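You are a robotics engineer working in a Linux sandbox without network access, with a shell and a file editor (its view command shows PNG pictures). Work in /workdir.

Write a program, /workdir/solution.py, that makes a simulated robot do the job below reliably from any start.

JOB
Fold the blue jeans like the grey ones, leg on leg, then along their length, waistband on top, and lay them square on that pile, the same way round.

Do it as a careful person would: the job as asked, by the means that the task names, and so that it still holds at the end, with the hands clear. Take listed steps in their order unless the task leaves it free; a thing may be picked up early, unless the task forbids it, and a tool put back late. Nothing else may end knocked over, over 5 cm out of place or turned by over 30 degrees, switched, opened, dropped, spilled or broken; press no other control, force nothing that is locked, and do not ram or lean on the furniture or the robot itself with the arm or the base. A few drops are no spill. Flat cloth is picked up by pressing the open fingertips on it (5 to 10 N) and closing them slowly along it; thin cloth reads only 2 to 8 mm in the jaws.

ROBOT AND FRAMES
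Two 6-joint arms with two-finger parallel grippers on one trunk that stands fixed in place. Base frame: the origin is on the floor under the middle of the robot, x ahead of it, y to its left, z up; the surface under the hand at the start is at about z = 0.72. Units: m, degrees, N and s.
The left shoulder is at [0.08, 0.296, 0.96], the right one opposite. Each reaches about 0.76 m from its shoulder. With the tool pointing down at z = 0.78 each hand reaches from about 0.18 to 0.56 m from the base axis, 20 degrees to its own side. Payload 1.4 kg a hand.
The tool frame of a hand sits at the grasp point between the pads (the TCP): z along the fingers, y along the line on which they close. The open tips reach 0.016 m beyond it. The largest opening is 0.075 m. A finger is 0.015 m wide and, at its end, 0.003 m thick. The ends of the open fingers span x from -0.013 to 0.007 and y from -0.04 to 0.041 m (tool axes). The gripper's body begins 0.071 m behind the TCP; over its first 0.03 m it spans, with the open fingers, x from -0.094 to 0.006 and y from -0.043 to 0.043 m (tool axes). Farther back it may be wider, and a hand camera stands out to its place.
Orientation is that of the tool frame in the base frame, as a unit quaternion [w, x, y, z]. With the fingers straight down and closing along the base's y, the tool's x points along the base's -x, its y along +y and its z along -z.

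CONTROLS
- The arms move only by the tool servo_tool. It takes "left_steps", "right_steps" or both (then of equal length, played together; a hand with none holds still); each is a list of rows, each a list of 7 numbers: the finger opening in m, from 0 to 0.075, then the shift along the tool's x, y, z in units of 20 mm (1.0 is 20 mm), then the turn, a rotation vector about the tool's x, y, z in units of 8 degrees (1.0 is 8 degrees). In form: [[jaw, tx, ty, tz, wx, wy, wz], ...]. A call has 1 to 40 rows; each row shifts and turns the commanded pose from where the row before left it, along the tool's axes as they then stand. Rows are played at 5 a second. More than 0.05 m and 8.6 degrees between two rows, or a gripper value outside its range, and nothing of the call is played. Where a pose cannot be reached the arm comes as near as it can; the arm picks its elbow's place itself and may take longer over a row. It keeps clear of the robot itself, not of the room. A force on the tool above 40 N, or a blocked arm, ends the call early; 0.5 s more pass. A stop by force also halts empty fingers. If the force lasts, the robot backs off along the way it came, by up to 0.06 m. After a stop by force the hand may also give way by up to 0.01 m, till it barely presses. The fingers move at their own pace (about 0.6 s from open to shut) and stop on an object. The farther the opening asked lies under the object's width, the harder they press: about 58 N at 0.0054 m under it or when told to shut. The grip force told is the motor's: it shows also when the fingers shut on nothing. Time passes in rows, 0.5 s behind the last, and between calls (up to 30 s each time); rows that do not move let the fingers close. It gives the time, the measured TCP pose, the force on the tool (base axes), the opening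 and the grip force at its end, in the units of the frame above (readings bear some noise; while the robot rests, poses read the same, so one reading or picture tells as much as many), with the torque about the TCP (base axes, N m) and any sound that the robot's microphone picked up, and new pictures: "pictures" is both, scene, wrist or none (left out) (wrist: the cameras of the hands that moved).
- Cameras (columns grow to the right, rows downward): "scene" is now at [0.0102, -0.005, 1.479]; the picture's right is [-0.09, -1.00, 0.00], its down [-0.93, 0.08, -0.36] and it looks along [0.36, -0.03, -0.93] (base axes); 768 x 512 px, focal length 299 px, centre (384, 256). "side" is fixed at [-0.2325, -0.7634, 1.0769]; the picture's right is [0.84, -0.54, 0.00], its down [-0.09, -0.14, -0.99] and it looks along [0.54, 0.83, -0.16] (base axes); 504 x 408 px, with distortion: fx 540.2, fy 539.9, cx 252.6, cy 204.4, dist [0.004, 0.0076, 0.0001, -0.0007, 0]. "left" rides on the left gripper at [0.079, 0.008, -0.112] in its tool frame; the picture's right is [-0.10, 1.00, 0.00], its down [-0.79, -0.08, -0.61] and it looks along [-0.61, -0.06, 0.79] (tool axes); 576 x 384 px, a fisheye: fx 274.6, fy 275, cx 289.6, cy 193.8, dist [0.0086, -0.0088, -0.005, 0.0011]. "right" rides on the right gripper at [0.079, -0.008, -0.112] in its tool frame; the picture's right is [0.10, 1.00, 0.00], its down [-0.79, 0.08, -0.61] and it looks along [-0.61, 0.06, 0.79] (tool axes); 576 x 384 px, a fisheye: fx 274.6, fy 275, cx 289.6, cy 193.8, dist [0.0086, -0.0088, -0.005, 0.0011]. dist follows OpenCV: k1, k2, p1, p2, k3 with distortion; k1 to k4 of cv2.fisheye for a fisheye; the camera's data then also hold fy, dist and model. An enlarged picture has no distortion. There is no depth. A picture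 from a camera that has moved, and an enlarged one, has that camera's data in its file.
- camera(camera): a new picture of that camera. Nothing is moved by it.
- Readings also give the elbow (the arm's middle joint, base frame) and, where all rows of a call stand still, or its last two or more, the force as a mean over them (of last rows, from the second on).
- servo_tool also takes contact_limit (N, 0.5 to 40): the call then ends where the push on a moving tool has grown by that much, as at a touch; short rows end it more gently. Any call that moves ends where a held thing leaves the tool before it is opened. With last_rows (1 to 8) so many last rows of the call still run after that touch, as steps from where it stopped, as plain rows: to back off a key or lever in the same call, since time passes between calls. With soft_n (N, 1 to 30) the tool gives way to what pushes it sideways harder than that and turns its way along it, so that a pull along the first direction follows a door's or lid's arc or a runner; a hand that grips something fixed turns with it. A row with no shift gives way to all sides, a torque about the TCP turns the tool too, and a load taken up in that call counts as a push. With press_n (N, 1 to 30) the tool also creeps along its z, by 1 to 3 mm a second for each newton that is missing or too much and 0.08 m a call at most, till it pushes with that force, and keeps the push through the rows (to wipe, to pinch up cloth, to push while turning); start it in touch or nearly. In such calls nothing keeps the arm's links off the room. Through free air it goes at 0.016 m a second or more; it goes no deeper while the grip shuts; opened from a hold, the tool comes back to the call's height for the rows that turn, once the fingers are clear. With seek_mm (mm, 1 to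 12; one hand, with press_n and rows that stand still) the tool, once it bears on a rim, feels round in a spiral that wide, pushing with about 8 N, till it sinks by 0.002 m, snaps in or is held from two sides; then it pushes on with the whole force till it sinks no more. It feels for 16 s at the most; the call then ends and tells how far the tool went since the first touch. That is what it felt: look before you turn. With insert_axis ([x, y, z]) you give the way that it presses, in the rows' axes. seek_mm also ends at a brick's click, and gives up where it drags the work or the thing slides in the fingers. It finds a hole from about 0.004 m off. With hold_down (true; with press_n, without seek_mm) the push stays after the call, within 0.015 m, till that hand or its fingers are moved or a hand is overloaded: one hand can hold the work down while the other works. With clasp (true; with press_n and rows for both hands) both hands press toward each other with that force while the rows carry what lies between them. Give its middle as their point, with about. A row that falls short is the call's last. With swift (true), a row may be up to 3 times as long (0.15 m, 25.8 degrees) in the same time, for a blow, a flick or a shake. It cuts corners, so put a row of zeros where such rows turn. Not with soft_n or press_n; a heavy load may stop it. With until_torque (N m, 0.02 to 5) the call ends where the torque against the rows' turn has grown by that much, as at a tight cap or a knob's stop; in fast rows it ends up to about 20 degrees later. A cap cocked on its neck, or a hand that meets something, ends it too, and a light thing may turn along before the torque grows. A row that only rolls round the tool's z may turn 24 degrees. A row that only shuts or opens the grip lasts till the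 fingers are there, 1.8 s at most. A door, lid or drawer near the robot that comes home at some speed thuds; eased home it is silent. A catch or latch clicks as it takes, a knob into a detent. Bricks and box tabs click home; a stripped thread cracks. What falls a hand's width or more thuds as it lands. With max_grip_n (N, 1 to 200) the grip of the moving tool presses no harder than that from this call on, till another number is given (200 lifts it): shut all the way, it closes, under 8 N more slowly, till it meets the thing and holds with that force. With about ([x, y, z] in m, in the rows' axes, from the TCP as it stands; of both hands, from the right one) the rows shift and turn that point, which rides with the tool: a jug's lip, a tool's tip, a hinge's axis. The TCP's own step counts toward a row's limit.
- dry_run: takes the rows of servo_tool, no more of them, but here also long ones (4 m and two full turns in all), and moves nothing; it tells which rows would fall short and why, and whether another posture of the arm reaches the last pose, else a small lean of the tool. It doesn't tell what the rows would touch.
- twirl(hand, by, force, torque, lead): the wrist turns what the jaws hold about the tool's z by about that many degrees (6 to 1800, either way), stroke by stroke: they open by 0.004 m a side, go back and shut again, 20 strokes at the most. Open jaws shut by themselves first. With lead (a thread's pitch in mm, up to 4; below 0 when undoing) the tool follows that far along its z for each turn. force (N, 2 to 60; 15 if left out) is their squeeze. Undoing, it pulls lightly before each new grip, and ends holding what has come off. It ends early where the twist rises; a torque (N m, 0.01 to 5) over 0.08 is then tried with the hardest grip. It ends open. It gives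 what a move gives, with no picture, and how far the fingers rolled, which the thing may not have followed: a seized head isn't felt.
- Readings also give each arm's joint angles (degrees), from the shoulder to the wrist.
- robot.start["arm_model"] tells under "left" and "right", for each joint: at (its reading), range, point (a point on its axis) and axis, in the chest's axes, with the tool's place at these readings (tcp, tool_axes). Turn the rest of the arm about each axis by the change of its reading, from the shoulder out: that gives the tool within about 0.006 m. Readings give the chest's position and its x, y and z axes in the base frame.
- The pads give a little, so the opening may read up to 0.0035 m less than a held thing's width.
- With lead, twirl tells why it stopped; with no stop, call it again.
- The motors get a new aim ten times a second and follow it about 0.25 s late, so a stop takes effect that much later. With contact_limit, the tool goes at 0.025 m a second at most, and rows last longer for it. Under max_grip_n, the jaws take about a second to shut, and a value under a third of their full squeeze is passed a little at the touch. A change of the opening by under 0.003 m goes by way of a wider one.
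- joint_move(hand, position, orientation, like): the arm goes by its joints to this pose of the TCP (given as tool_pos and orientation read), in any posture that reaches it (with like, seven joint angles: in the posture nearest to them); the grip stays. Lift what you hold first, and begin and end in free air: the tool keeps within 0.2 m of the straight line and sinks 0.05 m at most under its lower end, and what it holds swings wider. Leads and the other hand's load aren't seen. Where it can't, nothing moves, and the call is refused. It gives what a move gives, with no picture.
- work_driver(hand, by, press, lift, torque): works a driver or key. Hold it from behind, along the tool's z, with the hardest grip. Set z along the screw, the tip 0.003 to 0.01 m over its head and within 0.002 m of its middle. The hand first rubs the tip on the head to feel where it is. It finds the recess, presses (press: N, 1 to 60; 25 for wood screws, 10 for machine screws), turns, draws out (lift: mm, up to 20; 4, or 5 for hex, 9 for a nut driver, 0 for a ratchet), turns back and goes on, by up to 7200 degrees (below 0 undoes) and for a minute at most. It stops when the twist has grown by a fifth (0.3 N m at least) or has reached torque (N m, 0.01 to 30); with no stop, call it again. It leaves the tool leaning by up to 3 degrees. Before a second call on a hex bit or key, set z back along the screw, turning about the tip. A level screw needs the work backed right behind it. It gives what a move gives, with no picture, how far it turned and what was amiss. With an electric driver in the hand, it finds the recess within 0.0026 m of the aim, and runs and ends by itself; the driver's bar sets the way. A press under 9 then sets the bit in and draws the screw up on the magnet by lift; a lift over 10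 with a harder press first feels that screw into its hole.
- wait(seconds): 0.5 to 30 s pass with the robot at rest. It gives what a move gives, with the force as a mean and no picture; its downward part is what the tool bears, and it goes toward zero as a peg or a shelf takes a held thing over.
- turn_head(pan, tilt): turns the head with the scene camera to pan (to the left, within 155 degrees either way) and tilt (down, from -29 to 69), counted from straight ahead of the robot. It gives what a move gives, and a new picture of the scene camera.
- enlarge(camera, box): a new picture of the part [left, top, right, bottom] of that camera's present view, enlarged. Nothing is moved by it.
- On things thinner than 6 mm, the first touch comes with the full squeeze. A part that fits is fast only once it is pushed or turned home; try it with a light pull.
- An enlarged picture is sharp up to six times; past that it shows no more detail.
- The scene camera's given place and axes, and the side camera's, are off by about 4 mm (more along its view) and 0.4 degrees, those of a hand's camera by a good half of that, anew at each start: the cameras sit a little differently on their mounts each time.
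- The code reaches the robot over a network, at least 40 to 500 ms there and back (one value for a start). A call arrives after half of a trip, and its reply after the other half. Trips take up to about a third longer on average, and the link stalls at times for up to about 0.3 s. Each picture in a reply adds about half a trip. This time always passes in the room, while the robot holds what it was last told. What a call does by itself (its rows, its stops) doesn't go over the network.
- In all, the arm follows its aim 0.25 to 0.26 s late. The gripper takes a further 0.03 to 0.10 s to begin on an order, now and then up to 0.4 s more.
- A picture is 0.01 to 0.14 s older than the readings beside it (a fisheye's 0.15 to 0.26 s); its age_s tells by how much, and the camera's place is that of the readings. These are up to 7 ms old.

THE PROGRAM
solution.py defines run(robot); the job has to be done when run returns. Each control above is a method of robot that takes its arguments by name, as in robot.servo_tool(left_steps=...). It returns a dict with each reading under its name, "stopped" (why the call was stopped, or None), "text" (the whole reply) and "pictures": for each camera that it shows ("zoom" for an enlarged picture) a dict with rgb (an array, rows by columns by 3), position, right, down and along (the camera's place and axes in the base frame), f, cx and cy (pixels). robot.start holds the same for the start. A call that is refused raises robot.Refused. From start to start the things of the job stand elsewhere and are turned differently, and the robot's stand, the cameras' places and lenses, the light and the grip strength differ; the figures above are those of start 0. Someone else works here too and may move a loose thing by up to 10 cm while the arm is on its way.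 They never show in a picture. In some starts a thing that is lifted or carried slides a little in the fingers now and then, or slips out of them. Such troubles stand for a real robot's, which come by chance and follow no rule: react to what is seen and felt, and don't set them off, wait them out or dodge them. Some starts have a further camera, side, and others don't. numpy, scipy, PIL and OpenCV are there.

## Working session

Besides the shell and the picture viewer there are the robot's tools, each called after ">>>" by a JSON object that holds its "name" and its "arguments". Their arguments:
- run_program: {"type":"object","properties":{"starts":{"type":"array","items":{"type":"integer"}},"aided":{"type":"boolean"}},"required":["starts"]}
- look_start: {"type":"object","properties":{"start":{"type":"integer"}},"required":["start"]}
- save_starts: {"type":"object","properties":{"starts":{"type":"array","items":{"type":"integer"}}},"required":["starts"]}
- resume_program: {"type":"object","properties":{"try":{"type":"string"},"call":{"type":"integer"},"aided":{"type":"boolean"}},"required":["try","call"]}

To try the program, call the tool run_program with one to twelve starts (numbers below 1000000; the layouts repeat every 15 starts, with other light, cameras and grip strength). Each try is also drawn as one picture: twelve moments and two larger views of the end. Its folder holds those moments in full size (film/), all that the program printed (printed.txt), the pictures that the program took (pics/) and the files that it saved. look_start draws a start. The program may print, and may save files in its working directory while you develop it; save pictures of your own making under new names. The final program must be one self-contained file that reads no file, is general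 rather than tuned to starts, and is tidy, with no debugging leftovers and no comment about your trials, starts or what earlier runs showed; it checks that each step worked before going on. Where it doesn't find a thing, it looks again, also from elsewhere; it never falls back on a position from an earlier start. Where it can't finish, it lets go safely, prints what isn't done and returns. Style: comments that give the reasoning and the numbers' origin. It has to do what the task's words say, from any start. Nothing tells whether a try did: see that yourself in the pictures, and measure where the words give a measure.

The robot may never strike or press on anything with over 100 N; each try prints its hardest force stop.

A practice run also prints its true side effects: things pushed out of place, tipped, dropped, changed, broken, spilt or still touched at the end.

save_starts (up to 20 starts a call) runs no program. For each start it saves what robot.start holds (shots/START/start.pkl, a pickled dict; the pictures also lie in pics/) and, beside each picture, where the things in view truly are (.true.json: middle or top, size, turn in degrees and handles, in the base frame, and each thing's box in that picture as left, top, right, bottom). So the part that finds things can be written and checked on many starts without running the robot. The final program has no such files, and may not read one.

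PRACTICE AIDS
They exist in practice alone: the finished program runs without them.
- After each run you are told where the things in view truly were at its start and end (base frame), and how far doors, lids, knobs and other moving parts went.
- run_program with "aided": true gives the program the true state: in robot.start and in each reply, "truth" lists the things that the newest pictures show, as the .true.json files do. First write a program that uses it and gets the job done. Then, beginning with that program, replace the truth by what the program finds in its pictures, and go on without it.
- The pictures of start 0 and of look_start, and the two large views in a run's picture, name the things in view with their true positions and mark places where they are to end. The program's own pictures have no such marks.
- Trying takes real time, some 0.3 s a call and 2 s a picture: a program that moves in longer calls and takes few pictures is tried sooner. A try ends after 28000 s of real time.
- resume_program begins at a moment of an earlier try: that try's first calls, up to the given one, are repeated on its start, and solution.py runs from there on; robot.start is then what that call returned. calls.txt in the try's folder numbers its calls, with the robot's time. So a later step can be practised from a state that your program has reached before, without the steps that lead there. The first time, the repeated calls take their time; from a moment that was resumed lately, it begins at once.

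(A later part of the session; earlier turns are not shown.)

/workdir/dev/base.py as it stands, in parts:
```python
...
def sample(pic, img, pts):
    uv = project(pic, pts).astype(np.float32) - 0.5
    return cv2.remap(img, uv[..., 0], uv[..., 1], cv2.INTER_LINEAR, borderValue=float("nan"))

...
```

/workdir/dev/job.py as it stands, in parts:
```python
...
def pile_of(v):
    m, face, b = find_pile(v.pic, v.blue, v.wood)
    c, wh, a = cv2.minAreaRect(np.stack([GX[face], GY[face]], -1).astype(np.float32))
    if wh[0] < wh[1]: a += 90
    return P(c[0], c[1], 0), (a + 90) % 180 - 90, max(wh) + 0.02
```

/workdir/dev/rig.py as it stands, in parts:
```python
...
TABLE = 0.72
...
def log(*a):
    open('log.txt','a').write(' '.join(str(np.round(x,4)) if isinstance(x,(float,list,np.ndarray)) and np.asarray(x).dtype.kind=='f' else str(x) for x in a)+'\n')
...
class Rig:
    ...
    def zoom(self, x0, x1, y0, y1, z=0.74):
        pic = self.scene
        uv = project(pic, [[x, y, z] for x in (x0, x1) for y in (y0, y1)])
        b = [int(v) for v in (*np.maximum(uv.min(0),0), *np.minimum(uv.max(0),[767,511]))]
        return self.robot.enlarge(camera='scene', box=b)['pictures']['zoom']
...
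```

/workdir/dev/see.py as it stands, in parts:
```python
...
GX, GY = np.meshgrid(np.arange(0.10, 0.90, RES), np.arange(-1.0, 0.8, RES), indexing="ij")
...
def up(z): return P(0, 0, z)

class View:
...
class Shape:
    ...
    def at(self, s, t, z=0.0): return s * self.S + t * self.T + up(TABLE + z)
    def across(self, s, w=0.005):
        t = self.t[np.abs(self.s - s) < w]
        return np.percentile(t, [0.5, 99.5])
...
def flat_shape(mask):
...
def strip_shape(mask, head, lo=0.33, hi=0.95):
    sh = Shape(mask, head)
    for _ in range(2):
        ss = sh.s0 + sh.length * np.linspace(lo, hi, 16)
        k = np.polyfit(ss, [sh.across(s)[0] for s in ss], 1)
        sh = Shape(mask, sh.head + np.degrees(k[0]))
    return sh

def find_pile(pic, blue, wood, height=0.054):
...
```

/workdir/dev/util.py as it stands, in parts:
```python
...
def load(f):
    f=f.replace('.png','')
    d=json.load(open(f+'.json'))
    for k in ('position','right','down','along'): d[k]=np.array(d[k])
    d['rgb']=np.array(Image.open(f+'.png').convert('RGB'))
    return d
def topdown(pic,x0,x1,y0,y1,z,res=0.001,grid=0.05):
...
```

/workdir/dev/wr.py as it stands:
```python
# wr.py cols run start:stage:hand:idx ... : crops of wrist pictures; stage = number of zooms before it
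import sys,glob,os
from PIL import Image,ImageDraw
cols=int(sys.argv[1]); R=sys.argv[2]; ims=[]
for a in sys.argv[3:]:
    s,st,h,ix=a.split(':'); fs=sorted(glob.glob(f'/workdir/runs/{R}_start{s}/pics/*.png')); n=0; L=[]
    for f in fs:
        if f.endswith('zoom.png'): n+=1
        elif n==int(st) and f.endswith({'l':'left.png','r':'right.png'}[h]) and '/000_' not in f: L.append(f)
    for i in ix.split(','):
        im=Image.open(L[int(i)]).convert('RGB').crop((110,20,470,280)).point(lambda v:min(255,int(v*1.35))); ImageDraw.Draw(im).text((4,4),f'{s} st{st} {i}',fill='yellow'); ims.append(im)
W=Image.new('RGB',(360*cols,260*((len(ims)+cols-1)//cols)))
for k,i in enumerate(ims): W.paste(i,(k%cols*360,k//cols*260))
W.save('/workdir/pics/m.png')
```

View /workdir/pics/m1.png

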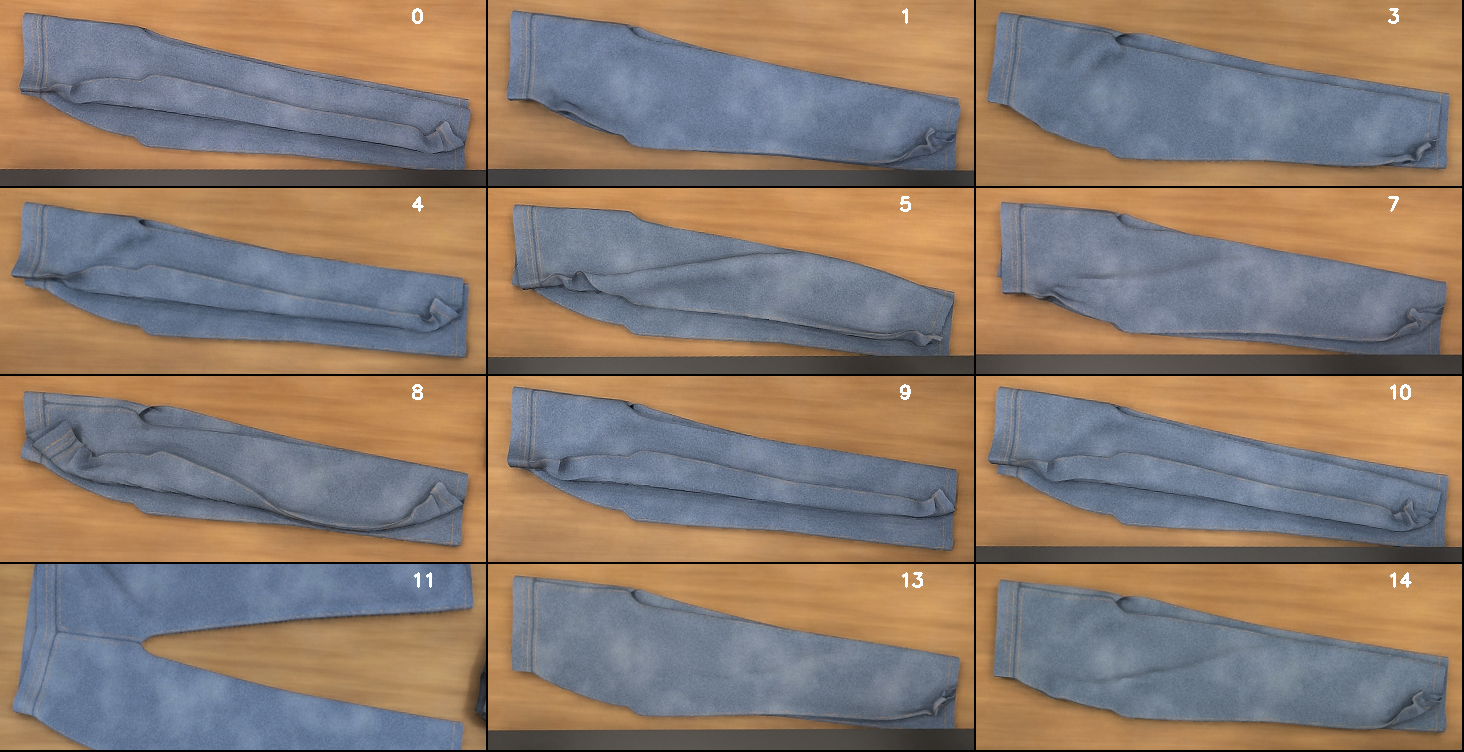

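View /workdir/pics/m.png

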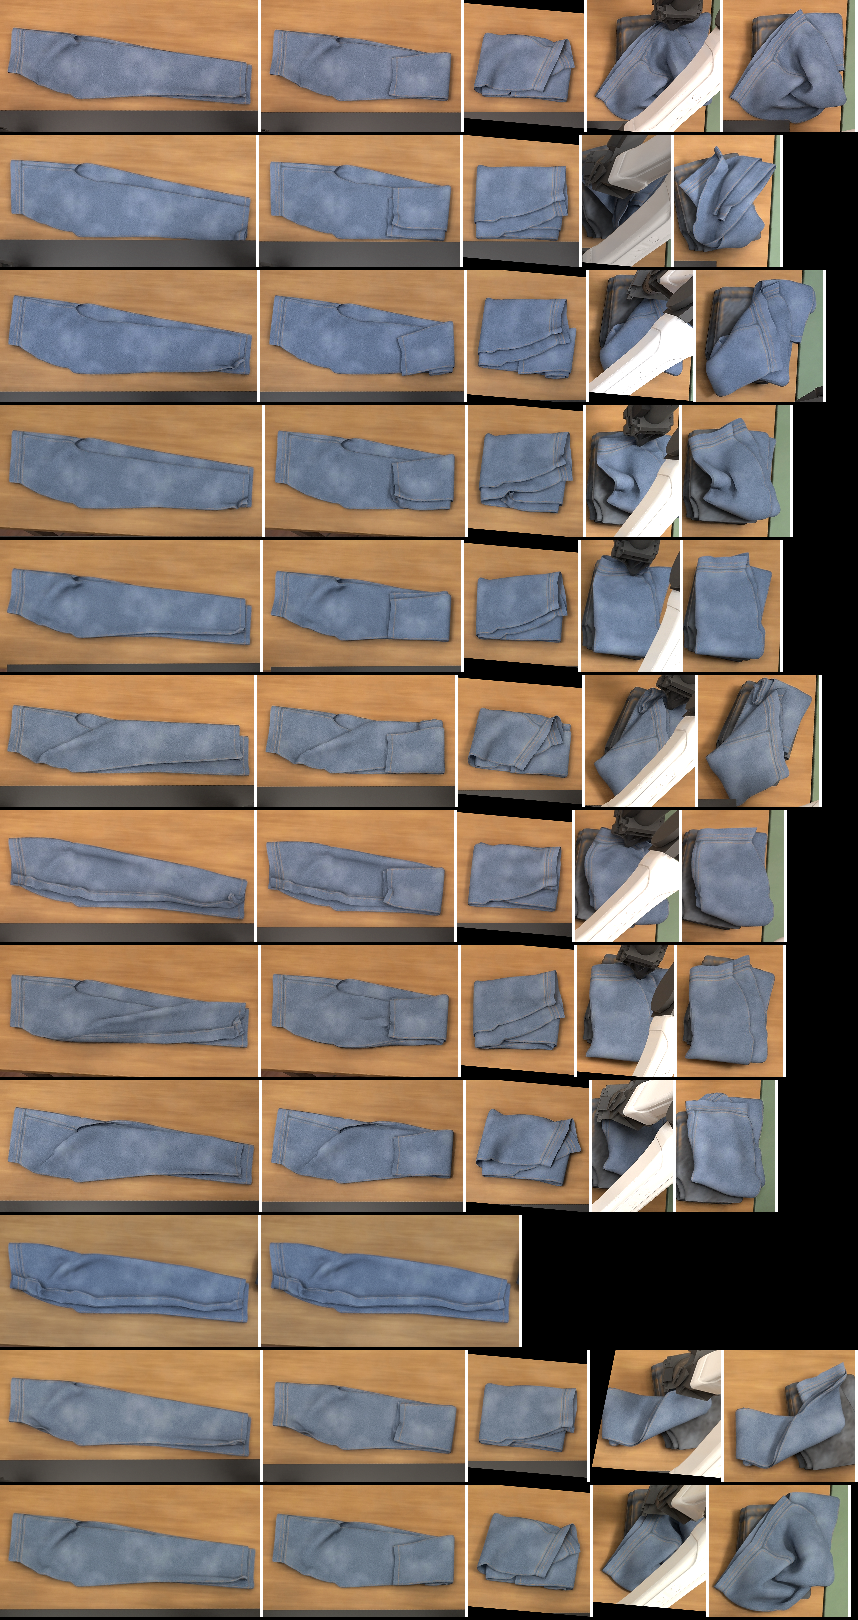

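```bash
cd /workdir/runs; for k in 0 1 2 3 5 7 8 9 13 14; do echo == $k; sed -n '/^waist 0/,$p' 024_start$k/log.txt | grep -v TEXT | cut -c1-150 | grep -v '^lift\|^over'; done; echo; sed -n '/^hems 0/,$p' 024_start11/log.txt | cut -c1-260
```

```text
== 0
waist 0.536 0.0869 -89.5
  settle l [-0.005] F [-0.1  1.2  5.1] tq 0.10 trim 0.0 err [-3.  1. -4.] lean 13
  w ['left'] [0.0034] [5.1] [0.0031] [18.8]
  drag 0.0
waist  t=89.1 L [ 0.373 -0.114  0.761] err [-1. 10. -4.] [1. 0. 0.] F [-5.7  8.9  0.9] w 0.0032 
  land edge 0.027
down   t=90.6 L [ 0.373 -0.141  0.745] err [-1. 11. -0.] [2. 0. 0.] F [-5.3  9.7  2.8] w 0.0031 
TRUE waist [ 0.317 -0.02   0.736] [[0.252, 0.137, 0.757], [0.222, -0.134, 0.736], [0.4, -0.14, 0.743], [0.423, 0.11, 0.726]] 0.779 None None
carry 0.29 0.0515 0.193 -93.8
  settle r [-0.013] F [ 1.3 -2.4  8.9] tq 0.26 trim 0.0 err [-6. -3. -4.] lean 19
  settle r [-0.0015] F [ 2.1 -2.   9.1] tq 0.27 trim 0.0 err [-9. -3. -4.] lean 19
  w ['right'] [0.0145] [14.8] [0.0132] [43.8]
laid   t=132.0 R [ 0.435 -0.518  0.795] err [-11.  -6.   9.] [-1.  2. -1.] F [-8.1  2.3  5.5] w 0.0106 
TRUE end [ 0.34  -0.529  0.787] [[0.263, -0.343, 0.723], [0.222, -0.627, 0.792], [0.47, -0.603, 0.789], [0.417, -0.431, 0.777]] 0.831 None None
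== 1
waist 0.538 0.1024 -90.8
  settle l [-0.0045] F [0.9 0.5 6.2] tq 0.09 trim 0.0 err [-2. -2. -4.] lean 13
  w ['left'] [0.0048] [3.2] [0.0021] [51.1]
  drag 0.0
waist  t=116.2 L [ 0.334 -0.132  0.76 ] err [-4.  8. -5.] [ 2.  1. -0.] F [-5.9 10.2  1.1] w 0.0021 
  land edge 0.008
down   t=117.7 L [ 0.337 -0.142  0.746] err [-1.  5.  1.] [ 1.  0. -0.] F [ 1.3 -0.3  3.9] w 0.0022 
TRUE waist [ 0.3   -0.028  0.733] [[0.2, 0.107, 0.726], [0.195, -0.131, 0.736], [0.409, -0.154, 0.739], [0.414, 0.106, 0.727]] 0.765 None None
carry 0.277 0.0588 0.224 -91.0
  settle r [-0.0225] F [ 1.  -0.8  8.7] tq 0.24 trim 0.0 err [-9. -2. -3.] lean 19
  settle r [-0.003] F [ 0.9 -1.5  9.5] tq 0.27 trim 0.0 err [-8. -4. -3.] lean 19
  w ['right'] [0.0114] [15.3] [0.0108] [46.1]
laid   t=162.5 R [ 0.415 -0.508  0.799] err [ -9. -17.  13.] [ -2.  -1. -14.] F [-9.6  1.8 12.4] w 0.0103 
TRUE end [ 0.337 -0.508  0.8  ] [[0.219, -0.434, 0.809], [0.274, -0.608, 0.785], [0.435, -0.545, 0.814], [0.39, -0.384, 0.778]] 0.86 None None
== 2
waist 0.55 0.1002 -90.0
  settle l [-0.008] F [-0.8  1.3  7.6] tq 0.17 trim 0.0 err [-3. -0. -3.] lean 17
  settle l [-0.0025] F [0.7 1.  6.9] tq 0.18 trim 0.0 err [-2.  1. -3.] lean 17
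  w ['left'] [0.0049] [9.7] [0.0049] [58.5]
  drag 0.12
drag   t=99.9 L [0.389 0.278 0.741] err [-8. -7. -2.] [-2.  1. -0.] F [ 3.5 -1.7 -2.8] w 0.0049 
waist  t=107.0 L [ 0.398 -0.175  0.762] err [-0. 14. -3.] [2. 1. 1.] F [-6.3 11.   1.3] w 0.0049 
  land edge 0.050
down   t=108.8 L [ 0.403 -0.209  0.754] err [ 5. 10.  8.] [ 1. -0.  1.] F [-0.3  5.5  6.4] w 0.0049 
TRUE waist [ 0.368 -0.135  0.733] [[0.292, 0.02, 0.728], [0.255, -0.245, 0.735], [0.479, -0.24, 0.739], [0.497, -0.002, 0.725]] 0.765 None None
carry 0.285 0.0606 0.242 -98.4
  settle r [-0.0115] F [ 0.4 -0.7  5.7] tq 0.16 trim 0.0 err [-7.  0. -4.] lean 20
  settle r [-0.0035] F [ 1.  -0.9  7.4] tq 0.16 trim 0.0 err [-5. -1. -4.] lean 20
  w ['right'] [0.0174] [12.6] [0.0175] [43.7]
laid   t=151.6 R [ 0.473 -0.727  0.81 ] err [-12. -19.  24.] [ -1.  -3. -11.] F [-9.9  5.8 10.8] w 0.0122 
TRUE end [ 0.394 -0.703  0.788] [[0.3, -0.555, 0.764], [0.244, -0.757, 0.776], [0.503, -0.823, 0.79], [0.53, -0.68, 0.79]] 0.825 None None
== 3
waist 0.534 0.0994 -90.7
  settle l [-0.009] F [1.7 1.8 6.7] tq 0.15 trim 0.0 err [-2.  1. -6.] lean 13
  settle l [0.0005] F [3.2 2.  7.1] tq 0.14 trim 0.0 err [-0. -0. -6.] lean 13
  w ['left'] [0.006] [4.1] [0.0057] [12.]
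  drag 0.0
waist  t=94.5 L [ 0.423 -0.117  0.763] err [-3.  6. -3.] [1. 1. 0.] F [-5.2  6.8  1.5] w 0.0044 
  land edge 0.035
down   t=96.4 L [ 0.427 -0.142  0.75 ] err [ 0. 10.  5.] [2. 0. 1.] F [0.7 0.7 5.8] w 0.0045 
TRUE waist [ 0.384 -0.029  0.733] [[0.3, 0.104, 0.737], [0.271, -0.122, 0.729], [0.499, -0.155, 0.744], [0.507, 0.091, 0.724]] 0.767 None None
carry 0.273 0.0593 0.249 -96.9
  settle r [-0.024] F [ 0.5 -1.1  8.6] tq 0.25 trim 0.0 err [-7. -1. -3.] lean 14
  settle r [0.006] F [ 0.  -2.2  7.8] tq 0.17 trim 0.0 err [-4. -2. -3.] lean 14
  settle r [-0.0125] F [0.5 0.9 7.9] tq 0.28 trim 0.0 err [-6. -4. -3.] lean 14
  settle r [0.0205] F [ 0.5 -0.4  7.3] tq 0.18 trim 0.0 err [-4. -1. -3.] lean 15
  w ['right'] [0.0121] [10.9] [0.0121] [58.]
laid   t=145.1 R [ 0.487 -0.528  0.794] err [-9. -4.  8.] [-0.  1. -1.] F [-10.8   2.6   2.7] w 0.0097 
TRUE end [ 0.404 -0.547  0.791] [[0.308, -0.483, 0.795], [0.287, -0.645, 0.788], [0.499, -0.64, 0.777], [0.496, -0.403, 0.79]] 0.825 None None
== 5
waist 0.53 0.0864 -90.0
  settle l [0.0005] F [-1.2  0.4  5.2] tq 0.08 trim 0.0 err [-3.  1. -6.] lean 17
  w ['left'] [0.0077] [7.9] [0.0031] [48.]
  drag 0.0
waist  t=96.0 L [ 0.355 -0.173  0.767] err [-2. 10.  1.] [2. 1. 0.] F [-5.4 10.6  1.3] w 0.0031 
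  land edge 0.050
down   t=97.7 L [ 0.358 -0.204  0.759] err [ 1.  9. 14.] [ 1. -0.  0.] F [-1.7  4.3  8.4] w 0.0031 
TRUE waist [ 0.332 -0.096  0.736] [[0.268, 0.072, 0.758], [0.23, -0.223, 0.735], [0.384, -0.232, 0.73], [0.441, 0.035, 0.729]] 0.786 None None
carry 0.299 0.0518 0.185 -95.9
  settle r [0.001] F [ 1.7 -1.7  8.3] tq 0.21 trim 0.0 err [-6. -1. -3.] lean 19
  w ['right'] [0.0133] [18.5] [0.0126] [50.7]
laid   t=134.4 R [ 0.449 -0.597  0.798] err [-12.   5.  12.] [ 1.  2. -2.] F [-11.    7.    6.3] w 0.012 
TRUE end [ 0.359 -0.553  0.785] [[0.305, -0.408, 0.767], [0.164, -0.503, 0.754], [0.46, -0.685, 0.784], [0.506, -0.542, 0.791]] 0.826 None None
== 7
waist 0.531 0.0881 -92.5
  settle l [0.0075] F [0.  0.6 7. ] tq 0.10 trim 0.0 err [-4. -1. -3.] lean 17
  settle l [0.0005] F [ 0.6 -0.5  6. ] tq 0.20 trim 0.0 err [-5.  1. -3.] lean 17
  w ['left'] [0.0081] [11.7] [0.0059] [9.3]
  drag 0.0
waist  t=109.2 L [ 0.357 -0.174  0.757] err [-2. 12. -9.] [3. 1. 0.] F [-4.9  9.6  2.1] w 0.0057 
  land edge 0.008
down   t=110.8 L [ 0.359 -0.185  0.747] err [0. 8. 1.] [2. 0. 0.] F [-5.8 10.8  3.8] w 0.0056 
TRUE waist [ 0.322 -0.094  0.736] [[0.245, 0.052, 0.74], [0.228, -0.206, 0.734], [0.407, -0.223, 0.742], [0.418, 0.033, 0.742]] 0.783 None None
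carry 0.268 0.0502 0.195 -93.3
  settle r [-0.011] F [ 0.8 -0.7  7.4] tq 0.22 trim 0.0 err [-5. -1. -2.] lean 20
  settle r [-0.0025] F [ 1.6 -0.8  9.3] tq 0.25 trim 0.0 err [-5. -1. -2.] lean 19
  w ['right'] [0.0148] [17.4] [0.0134] [39.1]
laid   t=156.7 R [ 0.441 -0.6    0.795] err [-8.  0.  9.] [ 0.  1. -1.] F [-9.8  5.6  4.7] w 0.0132 
TRUE end [ 0.361 -0.607  0.792] [[0.269, -0.517, 0.789], [0.221, -0.691, 0.792], [0.474, -0.686, 0.794], [0.484, -0.51, 0.79]] 0.83 None None
== 8
waist 0.526 0.0941 -87.8
  settle l [0.002] F [-0.2  0.9  5.7] tq 0.07 trim 0.0 err [-2. -0. -6.] lean 13
  w ['left'] [0.0068] [1.3] [0.0047] [54.1]
  drag 0.0
waist  t=109.6 L [ 0.47  -0.069  0.763] err [-2. 11. -2.] [2. 1. 0.] F [-7.8  9.8  1.1] w 0.0043 
  land edge 0.034
down   t=111.7 L [ 0.475 -0.098  0.75 ] err [ 2. 12.  5.] [2. 0. 0.] F [ 2.6 -1.3  7. ] w 0.0043 
TRUE waist [0.427 0.012 0.734] [[0.327, 0.14, 0.74], [0.335, -0.1, 0.732], [0.552, -0.101, 0.735], [0.534, 0.148, 0.722]] 0.764 None None
carry 0.271 0.0561 0.238 -91.3
  settle r [-0.0135] F [ 1.9 -1.7  8.4] tq 0.24 trim 0.0 err [-3. -0. -3.] lean 19
  settle r [-0.0025] F [-0.7 -1.3  8.9] tq 0.25 trim 0.0 err [-3. -1. -3.] lean 20
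  w ['right'] [0.0104] [10.5] [0.01] [50.3]
laid   t=156.3 R [ 0.565 -0.461  0.792] err [-17.   6.   6.] [ 1.  4. -0.] F [-14.6   4.1   3.6] w 0.0096 
TRUE end [ 0.475 -0.452  0.785] [[0.36, -0.329, 0.752], [0.336, -0.539, 0.785], [0.574, -0.554, 0.781], [0.598, -0.333, 0.778]] 0.811 None None
== 9
waist 0.541 0.0927 -86.7
  settle l [-0.0195] F [0.3 1.3 7.3] tq 0.12 trim 0.0 err [-3. -1. -3.] lean 13
  settle l [-0.0025] F [-0.2  1.4  7. ] tq 0.14 trim 0.0 err [-3. -0. -3.] lean 13
  w ['left'] [0.0067] [8.3] [0.0027] [52.8]
  drag 0.0
waist  t=120.2 L [ 0.422 -0.153  0.761] err [-1.  9. -4.] [2. 1. 1.] F [0.1 1.6 1.3] w 0.0027 
  land edge 0.038
down   t=122.1 L [ 0.425 -0.183  0.741] err [ 1. 10. -4.] [2. 1. 1.] F [-7.3 10.9  2.4] w 0.0027 
TRUE waist [ 0.352 -0.065  0.736] [[0.277, 0.075, 0.729], [0.247, -0.163, 0.736], [0.437, -0.197, 0.742], [0.476, 0.051, 0.725]] 0.776 None None
carry 0.3 0.053 0.204 -97.2
  settle r [-0.011] F [ 1.8 -0.7  7.5] tq 0.27 trim 0.0 err [-6. -1. -3.] lean 24
  settle r [-0.003] F [ 1.1 -0.7  9.4] tq 0.25 trim 0.0 err [-7. -2. -3.] lean 24
  w ['right'] [0.0121] [16.] [0.0111] [48.5]
laid   t=165.6 R [ 0.482 -0.567  0.813] err [  0. -21.  27.] [-4. -2. -5.] F [-9.2  1.6 12.2] w 0.0104 
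TRUE end [ 0.41  -0.585  0.791] [[0.304, -0.485, 0.779], [0.288, -0.685, 0.784], [0.523, -0.665, 0.793], [0.523, -0.465, 0.788]] 0.816 None None
== 13
waist 0.541 0.0835 -92.1
  settle l [-0.022] F [-0.7  1.2  7.4] tq 0.16 trim 0.0 err [-2.  0. -2.] lean 13
  settle l [-0.003] F [-1.2  0.5  7.5] tq 0.16 trim 0.0 err [-1. -1. -2.] lean 13
  w ['left'] [0.0071] [4.1] [0.0022] [51.6]
  drag 0.0
waist  t=105.6 L [ 0.365 -0.139  0.76 ] err [-2. 10. -6.] [2. 1. 0.] F [-4.6 10.   1. ] w 0.0022 
  land edge 0.009
down   t=107.3 L [ 0.366 -0.149  0.742] err [-1.  9. -3.] [2. 0. 0.] F [-6.1 10.1  1.6] w 0.0022 
TRUE waist [ 0.317 -0.034  0.735] [[0.247, 0.11, 0.733], [0.219, -0.134, 0.728], [0.399, -0.179, 0.735], [0.417, 0.09, 0.738]] 0.77 None None
carry 0.258 0.0461 0.192 -95.2
  settle r [0.031] F [ 0.1 -0.2  9.4] tq 0.23 trim 0.0 err [-5. -1. -3.] lean 19
  settle r [-0.0015] F [-0.5  1.2  7.6] tq 0.20 trim 0.0 err [-6. -4. -4.] lean 19
  w ['right'] [0.0108] [17.8] [0.0102] [42.9]
laid   t=152.1 R [ 0.472 -0.487  0.808] err [  7. -12.  22.] [-2. -4. -5.] F [-8.4  1.4 10.8] w 0.0089 
TRUE end [ 0.364 -0.345  0.765] [[0.266, -0.253, 0.739], [0.339, -0.495, 0.793], [0.518, -0.503, 0.79], [0.42, -0.221, 0.752]] 0.821 None None
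== 14
waist 0.541 0.0928 -88.6
  settle l [-0.022] F [-0.3  0.5  7.9] tq 0.16 trim 0.0 err [-3.  0. -3.] lean 13
  settle l [-0.0035] F [-1.1  1.5  7.4] tq 0.13 trim 0.0 err [-3.  1. -3.] lean 13
  w ['left'] [0.0072] [10.9] [0.0025] [53.7]
  drag 0.06
drag   t=109.3 L [0.41  0.298 0.742] err [-3. -9. -1.] [-3.  1. -0.] F [ 1.  -1.7 -3.1] w 0.0025 
waist  t=117.1 L [ 0.427 -0.169  0.762] err [ 2. 11. -3.] [1. 0. 1.] F [-4.5  8.1  0.8] w 0.0025 
  land edge 0.050
down   t=119.3 L [ 0.425 -0.199  0.742] err [-1. 11. -3.] [2. 0. 1.] F [-7.2 10.5  2.5] w 0.0025 
TRUE waist [ 0.359 -0.104  0.734] [[0.314, 0.063, 0.755], [0.259, -0.216, 0.737], [0.432, -0.224, 0.745], [0.483, 0.016, 0.73]] 0.775 None None
carry 0.293 0.0549 0.204 -97.9
  settle r [-0.0055] F [-0.5 -1.3  7.8] tq 0.09 trim 0.0 err [-6. -1. -4.] lean 14
  settle r [-0.002] F [ 0.7 -1.3  7.1] tq 0.14 trim 0.1 err [-7. -2. -3.] lean 15
  w ['right'] [0.0165] [14.1] [0.0164] [51.7]
laid   t=167.4 R [ 0.486 -0.636  0.793] err [-13. -11.   7.] [ 0.  0. -7.] F [-8.8  3.2  6.9] w 0.0136 
TRUE end [ 0.401 -0.651  0.788] [[0.31, -0.456, 0.723], [0.288, -0.739, 0.785], [0.522, -0.745, 0.791], [0.527, -0.6, 0.797]] 0.83 None None

hems 0.72 0.1136 -93.4 [0.1363 0.1661 0.1718 0.1742 0.154  0.1323]
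  settle r [0.026] F [-1.4  0.6 13.6] tq 0.47 trim 0.0 err [-6.  1.  7.] lean 12
   TEXT ['stopped in row 4 (right hand): the force on the tool passed its limit at 40 N (the readings are from after the stop); the commanded pose is now the measured one']
  settle r [-0.0035] F [-2.1  1.6 16.8] tq 0.50 trim 0.0 err [ 1. -2. 15.] lean 12
  w ['right'] [0.] [2.5] [0.] [39.6]
  MISS ['right']
  settle r [-0.01] F [-1.5 -0.2 22.7] tq 0.59 trim 0.0 err [ 4. -9. 18.] lean 11
  settle r [-0.002] F [-1.4 -0.2 20.2] tq 0.53 trim 0.0 err [ 4. -5. 15.] lean 10
  w ['right'] [0.0006] [4.3] [0.0006] [0.1]
  MISS ['right']
   TEXT ['stopped in row 4 (right hand): the force on the tool passed its limit at 40 N (the readings are from after the stop); the commanded pose is now the measured one']
  settle r [0.002] F [-1.5 -0.7 14.7] tq 0.43 trim 0.0 err [-3. -0.  8.] lean 12
  w ['right'] [0.0003] [2.5] [0.0003] [43.6]
  MISS ['right']
  settle r [0.0005] F [-1.3  0.2 14.3] tq 0.43 trim 0.0 err [-4. -3.  8.] lean 12
  w ['right'] [0.] [2.6] [0.] [42.2]
  MISS ['right']
GAVE UP no grip
TRUE end [0.392 0.034 0.728] [[0.383, 0.388, 0.729], [0.281, -0.318, 0.728], [0.4, -0.326, 0.723], [0.512, 0.383, 0.734]] 0.772 None None
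```

```bash
cd /workdir/dev; python3 wr.py 4 024 4:2:l:-4,-3,-2,-1 13:2:l:-4,-3,-2,-1 1:2:l:-4,-3,-2,-1 7:2:l:-4,-3,-2,-1
```

```text
(no output)
```

View /workdir/pics/m.png

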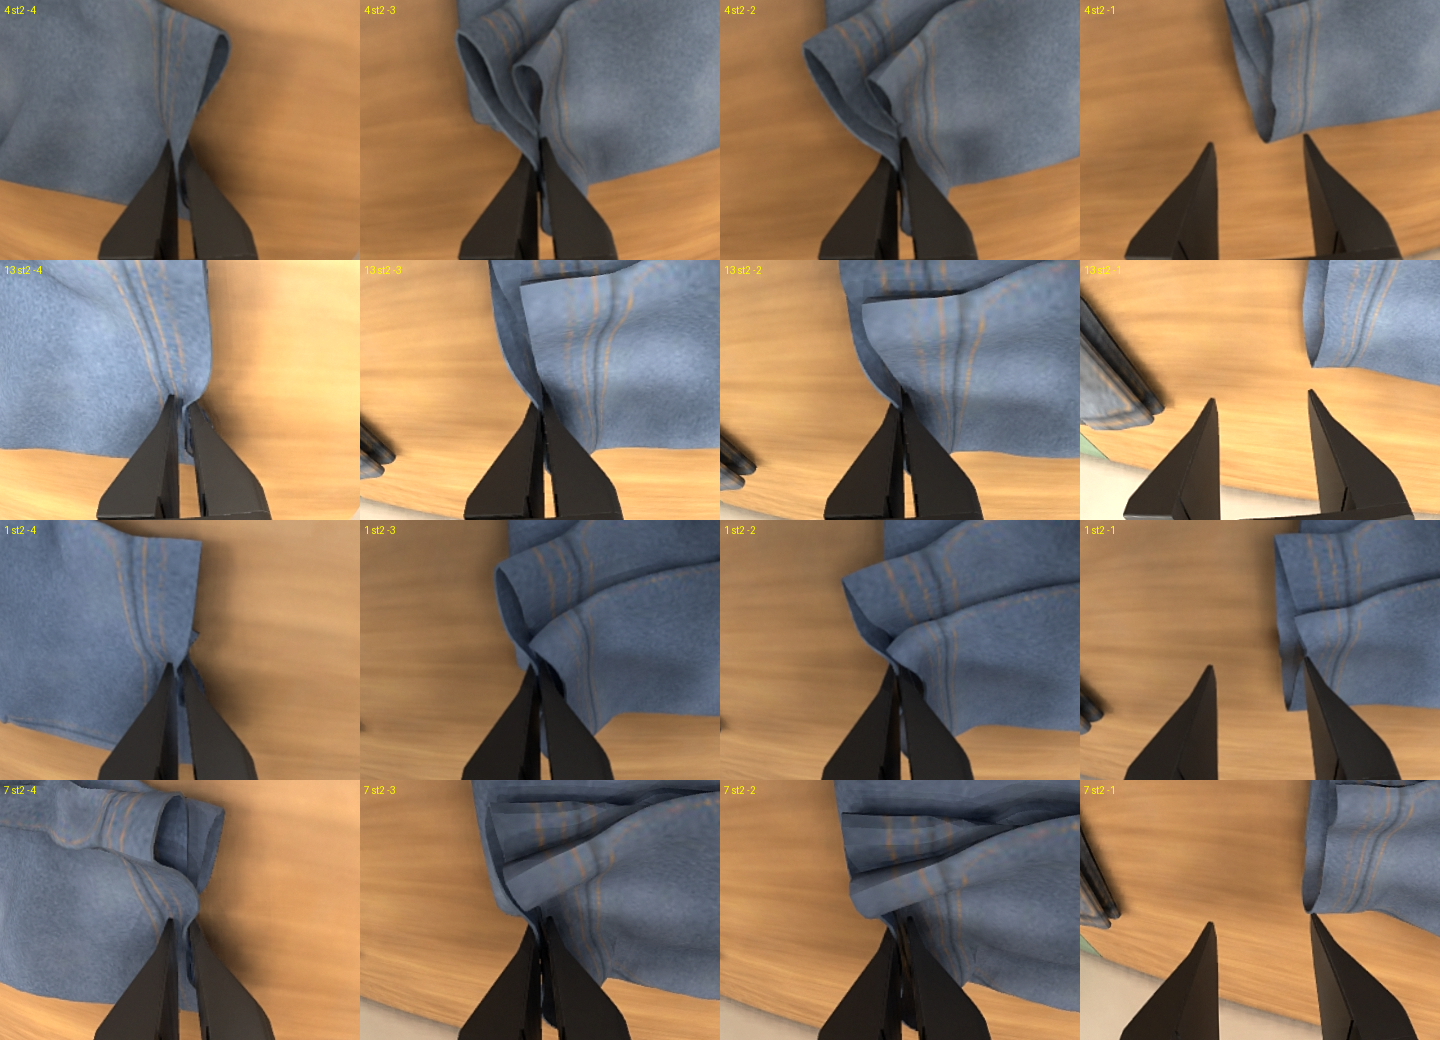

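```bash
cd /workdir/dev; python3 wr.py 4 024 11:1:r:0,1,2,3 1:3:r:0,1,2,3 4:3:r:0,1,2,3 0:3:r:0,1,2,3
```

```text
(no output)
```

View /workdir/pics/m.png

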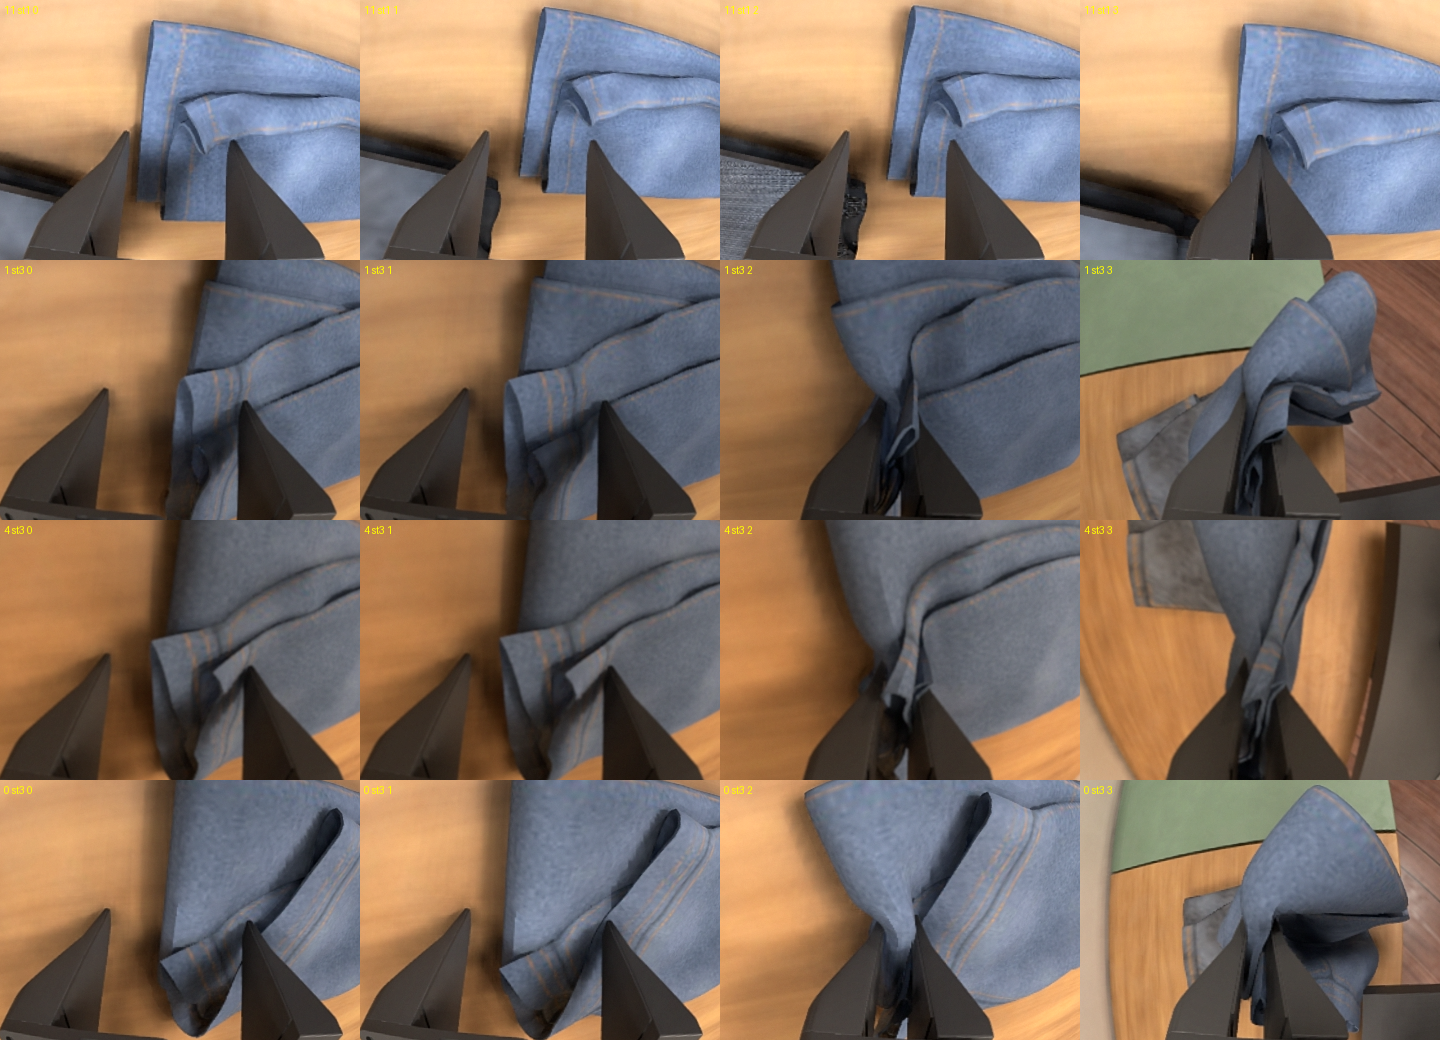

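```bash
cd /workdir/dev; cat util.py; cat > tflap.py <<'E'
from util import *
import sys,re
exec(open('base.py').read()); exec(open('rig.py').read()); exec(open('see.py').read())
def lines(zoom, sh):
    ss = sh.s0 + np.arange(0.20, 0.62, 0.001); tt = np.arange(-0.02, 0.16, 0.001)
    near = np.polyval(np.polyfit(ss[::20], [sh.across(s)[0] for s in ss[::20]], 1), ss)
    pts = ss[:, None, None] * sh.S + (near[:, None] + tt)[..., None] * sh.T + up(TABLE + 0.008)
    lum = sample(zoom, np.log(zoom['rgb'].astype(np.float32)[..., 2] + 5), pts)
    lum = np.nan_to_num(lum, nan=np.nanmedian(lum))
    d = cv2.GaussianBlur(lum, (0, 0), sigmaX=4, sigmaY=6) - cv2.GaussianBlur(lum, (0, 0), sigmaX=1, sigmaY=6)
    far = np.array([sh.across(s)[1] for s in ss]) - near
    d[(tt < 0.02) | (tt > far[:, None] - 0.04)] = 0
    return d, tt, lum
ims=[]
for R in sys.argv[1:]:
  for d in sorted(glob.glob(f'/workdir/runs/{R}_*'),key=lambda d:int(re.findall(r'start(\d+)',d)[0])):
    z=load(sorted(glob.glob(d+'/pics/*zoom.png'))[-1]); sc=load(sorted(glob.glob(d+'/pics/*scene.png'))[-1])
    v=View(sc); sh=strip_shape(v.blue,-93)
    if sh.area>0.15: continue
    D,tt,lum=lines(z,sh); m=D.max(1)
    print(d[-11:], z['rgb'].shape, np.percentile(m,[25,50,75]).round(3), np.median(tt[D.argmax(1)]).round(3), round(sh.area,3))
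    ims.append(np.hstack([np.clip((lum.T[::-1]-np.median(lum))*250+128,0,255),np.clip(D.T[::-1]*2500,0,255)]).astype(np.uint8))
if len(ims)%2: ims.append(ims[0]*0)
Image.fromarray(np.vstack([np.hstack(ims[i:i+2]) for i in range(0,len(ims),2)])).save('/workdir/pics/m.png')
E
python3 tflap.py 026 2>&1 | grep -v Warn
```

```text
from base import *
import json,glob
from PIL import Image
np.set_printoptions(precision=4,suppress=True,linewidth=200)
def load(f):
    f=f.replace('.png','')
    d=json.load(open(f+'.json'))
    for k in ('position','right','down','along'): d[k]=np.array(d[k])
    d['rgb']=np.array(Image.open(f+'.png').convert('RGB'))
    return d
def topdown(pic,x0,x1,y0,y1,z,res=0.001,grid=0.05):
    X,Y=np.meshgrid(np.arange(x1,x0,-res),np.arange(y1,y0,-res),indexing='ij')
    uv=project(pic,np.stack([X,Y,np.full_like(X,z)],-1)).astype(np.float32)-0.5
    im=cv2.remap(pic['rgb'],uv[...,0],uv[...,1],cv2.INTER_CUBIC)
    if grid:
        for x in np.arange(np.ceil(x0/grid)*grid,x1,grid):
            for y in np.arange(np.ceil(y0/grid)*grid,y1,grid):
                cv2.circle(im,(int(round((y1-y)/res)),int(round((x1-x)/res))),1,(255,255,0),-1)
        for x in np.arange(np.ceil(x0/0.1)*0.1,x1,0.1): cv2.putText(im,'%.1f'%x,(0,int((x1-x)/res)+4),0,0.4,(255,255,0))
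        for y in np.arange(np.ceil(y0/0.1)*0.1,y1,0.1): cv2.putText(im,'%.1f'%y,(int((y1-y)/res)-12,12),0,0.4,(255,255,0))
    return im
/026_start0 (512, 768, 3) [0.187 0.216 0.255] 0.044 0.107
/026_start1 (512, 768, 3) [0.01  0.012 0.015] 0.03 0.11
/026_start3 (512, 768, 3) [0.01  0.012 0.013] 0.059 0.12
/026_start4 (512, 768, 3) [0.108 0.133 0.15 ] 0.044 0.107
/026_start5 (512, 768, 3) [0.123 0.161 0.2  ] 0.039 0.109
/026_start7 (512, 768, 3) [0.012 0.016 0.026] 0.055 0.111
/026_start8 (512, 768, 3) [0.037 0.139 0.205] 0.025 0.102
/026_start9 (512, 768, 3) [0.109 0.135 0.21 ] 0.048 0.108
026_start10 (512, 768, 3) [0.138 0.161 0.179] 0.042 0.11
026_start13 (512, 768, 3) [0.01  0.013 0.017] 0.045 0.112
026_start14 (512, 768, 3) [0.011 0.014 0.026] 0.073 0.117
```

View /workdir/pics/m.png

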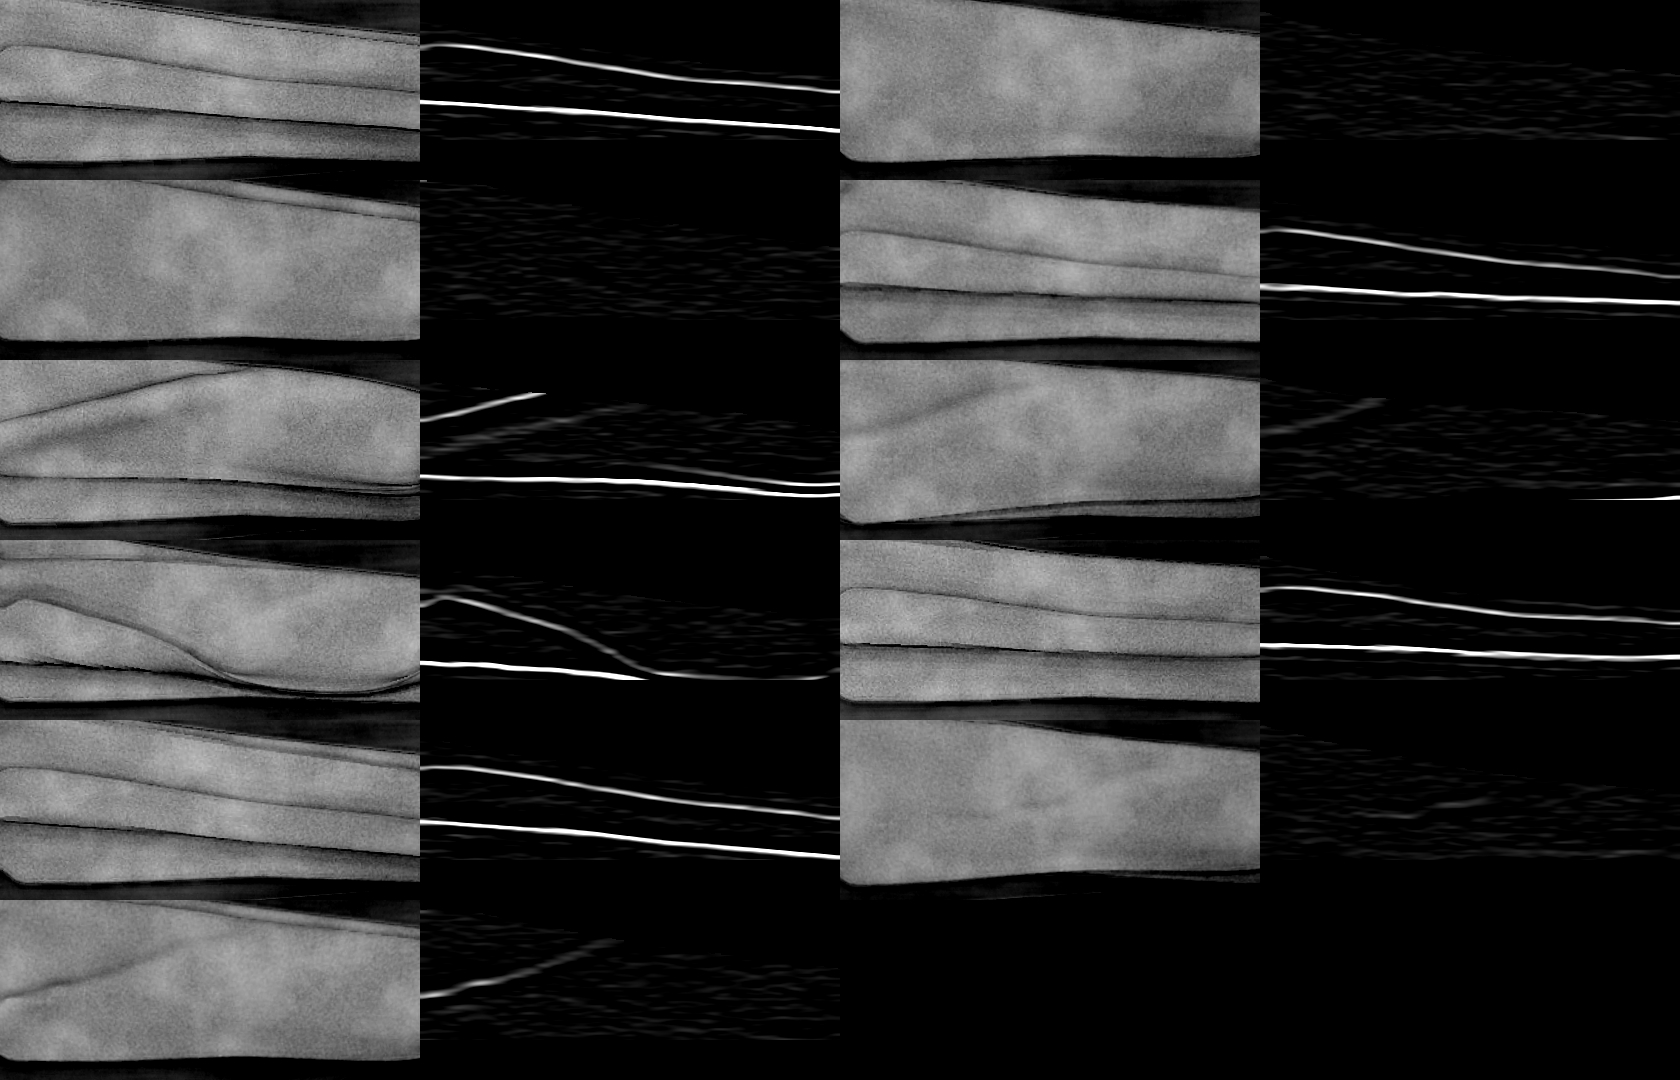

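```bash
cd /workdir/dev; cat > tpile.py <<'E'
from util import *
import sys,re,warnings; warnings.simplefilter('ignore')
for f in ('base','rig','see','job'): exec(open(f+'.py').read())
T={0:(.358,-.507,-88),1:(.349,-.503,-76),2:(.398,-.686,-96),3:(.408,-.523,-92),4:(.423,-.393,-100),5:(.375,-.574,-112),6:(.413,-.549,-87),7:(.364,-.58,-100),8:(.506,-.446,-105),9:(.381,-.554,-91),10:(.405,-.505,-108),11:(.466,-.465,-111),12:(.393,-.493,-94),13:(.382,-.49,-81),14:(.394,-.619,-93)}
C={0:(.417,.023),1:(.417,.023),10:(.417,.023),12:(.417,.023),13:(.417,.023),2:(.452,-.154),3:(.487,.023),11:(.487,.023),4:(.452,.129),5:(.417,-.048),7:(.417,-.048),6:(.452,-.012),9:(.452,-.012),8:(.523,.059),14:(.452,-.083)}
ims=[]
for k in range(15):
    ds=sorted(glob.glob(f'/workdir/runs/02[3-6]_start{k}/pics'))
    if not ds: continue
    fs=sorted(glob.glob(ds[-1]+'/*scene.png')); p=load(fs[2]); v=View(p); sh=flat_shape(v.blue)
    c,ph,L=pile_of(v); m,face,b=find_pile(p,v.blue,v.wood)
    wh=cv2.minAreaRect(np.stack([GX[face], GY[face]], -1).astype(np.float32))[1]
    mid=sh.at((sh.s0+sh.s1)/2,sh.mid)
    print(k,'pile err',((c[:2]-T[k][:2])*1000).round(0),round(ph-T[k][2]-90,1),np.round(sorted(wh),3),'jeans err',((mid[:2]-C[k])*1000).round(0),round(sh.head,1),round(sh.length,3))
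    a=topdown(p,c[0]-0.17,c[0]+0.17,c[1]-0.15,c[1]+0.15,0.774,0.001,grid=0)[:339,:299]
    ims.append(np.clip(a*(110/np.median(a)),0,255).astype(np.uint8))
while len(ims)%5: ims.append(ims[0]*0)
Image.fromarray(np.vstack([np.hstack(ims[i:i+5]) for i in range(0,len(ims),5)])).save('/workdir/pics/m.png')
E
python3 tpile.py
```

```text
0 pile err [ 1. -0.] -2.0 [0.186 0.242] jeans err [-2. -3.] -93.2 0.712
1 pile err [-8. -4.] 0.0 [0.184 0.254] jeans err [-4. -2.] -93.3 0.719
2 pile err [ 1. -3.] 0.1 [0.18  0.242] jeans err [-5. -2.] -93.0 0.718
3 pile err [5. 4.] 2.0 [0.182 0.246] jeans err [5. 4.] -93.3 0.72
4 pile err [13.  5.] -0.5 [0.187 0.24 ] jeans err [3. 3.] -92.7 0.71
5 pile err [ 1. 12.] -0.1 [0.187 0.237] jeans err [-8.  7.] -93.0 0.707
6 pile err [ 8. 10.] 0.0 [0.179 0.241] jeans err [4. 4.] -93.1 0.711
7 pile err [ 8. -2.] -0.3 [0.184 0.241] jeans err [ 2. -2.] -93.2 0.713
8 pile err [-2.  6.] -0.9 [0.189 0.237] jeans err [-9.  3.] -93.0 0.707
9 pile err [ 9. 10.] -1.6 [0.181 0.239] jeans err [6. 7.] -93.3 0.714
10 pile err [12. -1.] -2.0 [0.189 0.242] jeans err [7. 4.] -93.4 0.719
11 pile err [ 8. 10.] -1.5 [0.192 0.241] jeans err [ 5. 13.] -93.3 0.718
13 pile err [5. 7.] 0.5 [0.181 0.246] jeans err [2. 5.] -93.1 0.713
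14 pile err [14.  4.] -0.0 [0.183 0.244] jeans err [10.  6.] -93.1 0.722
```

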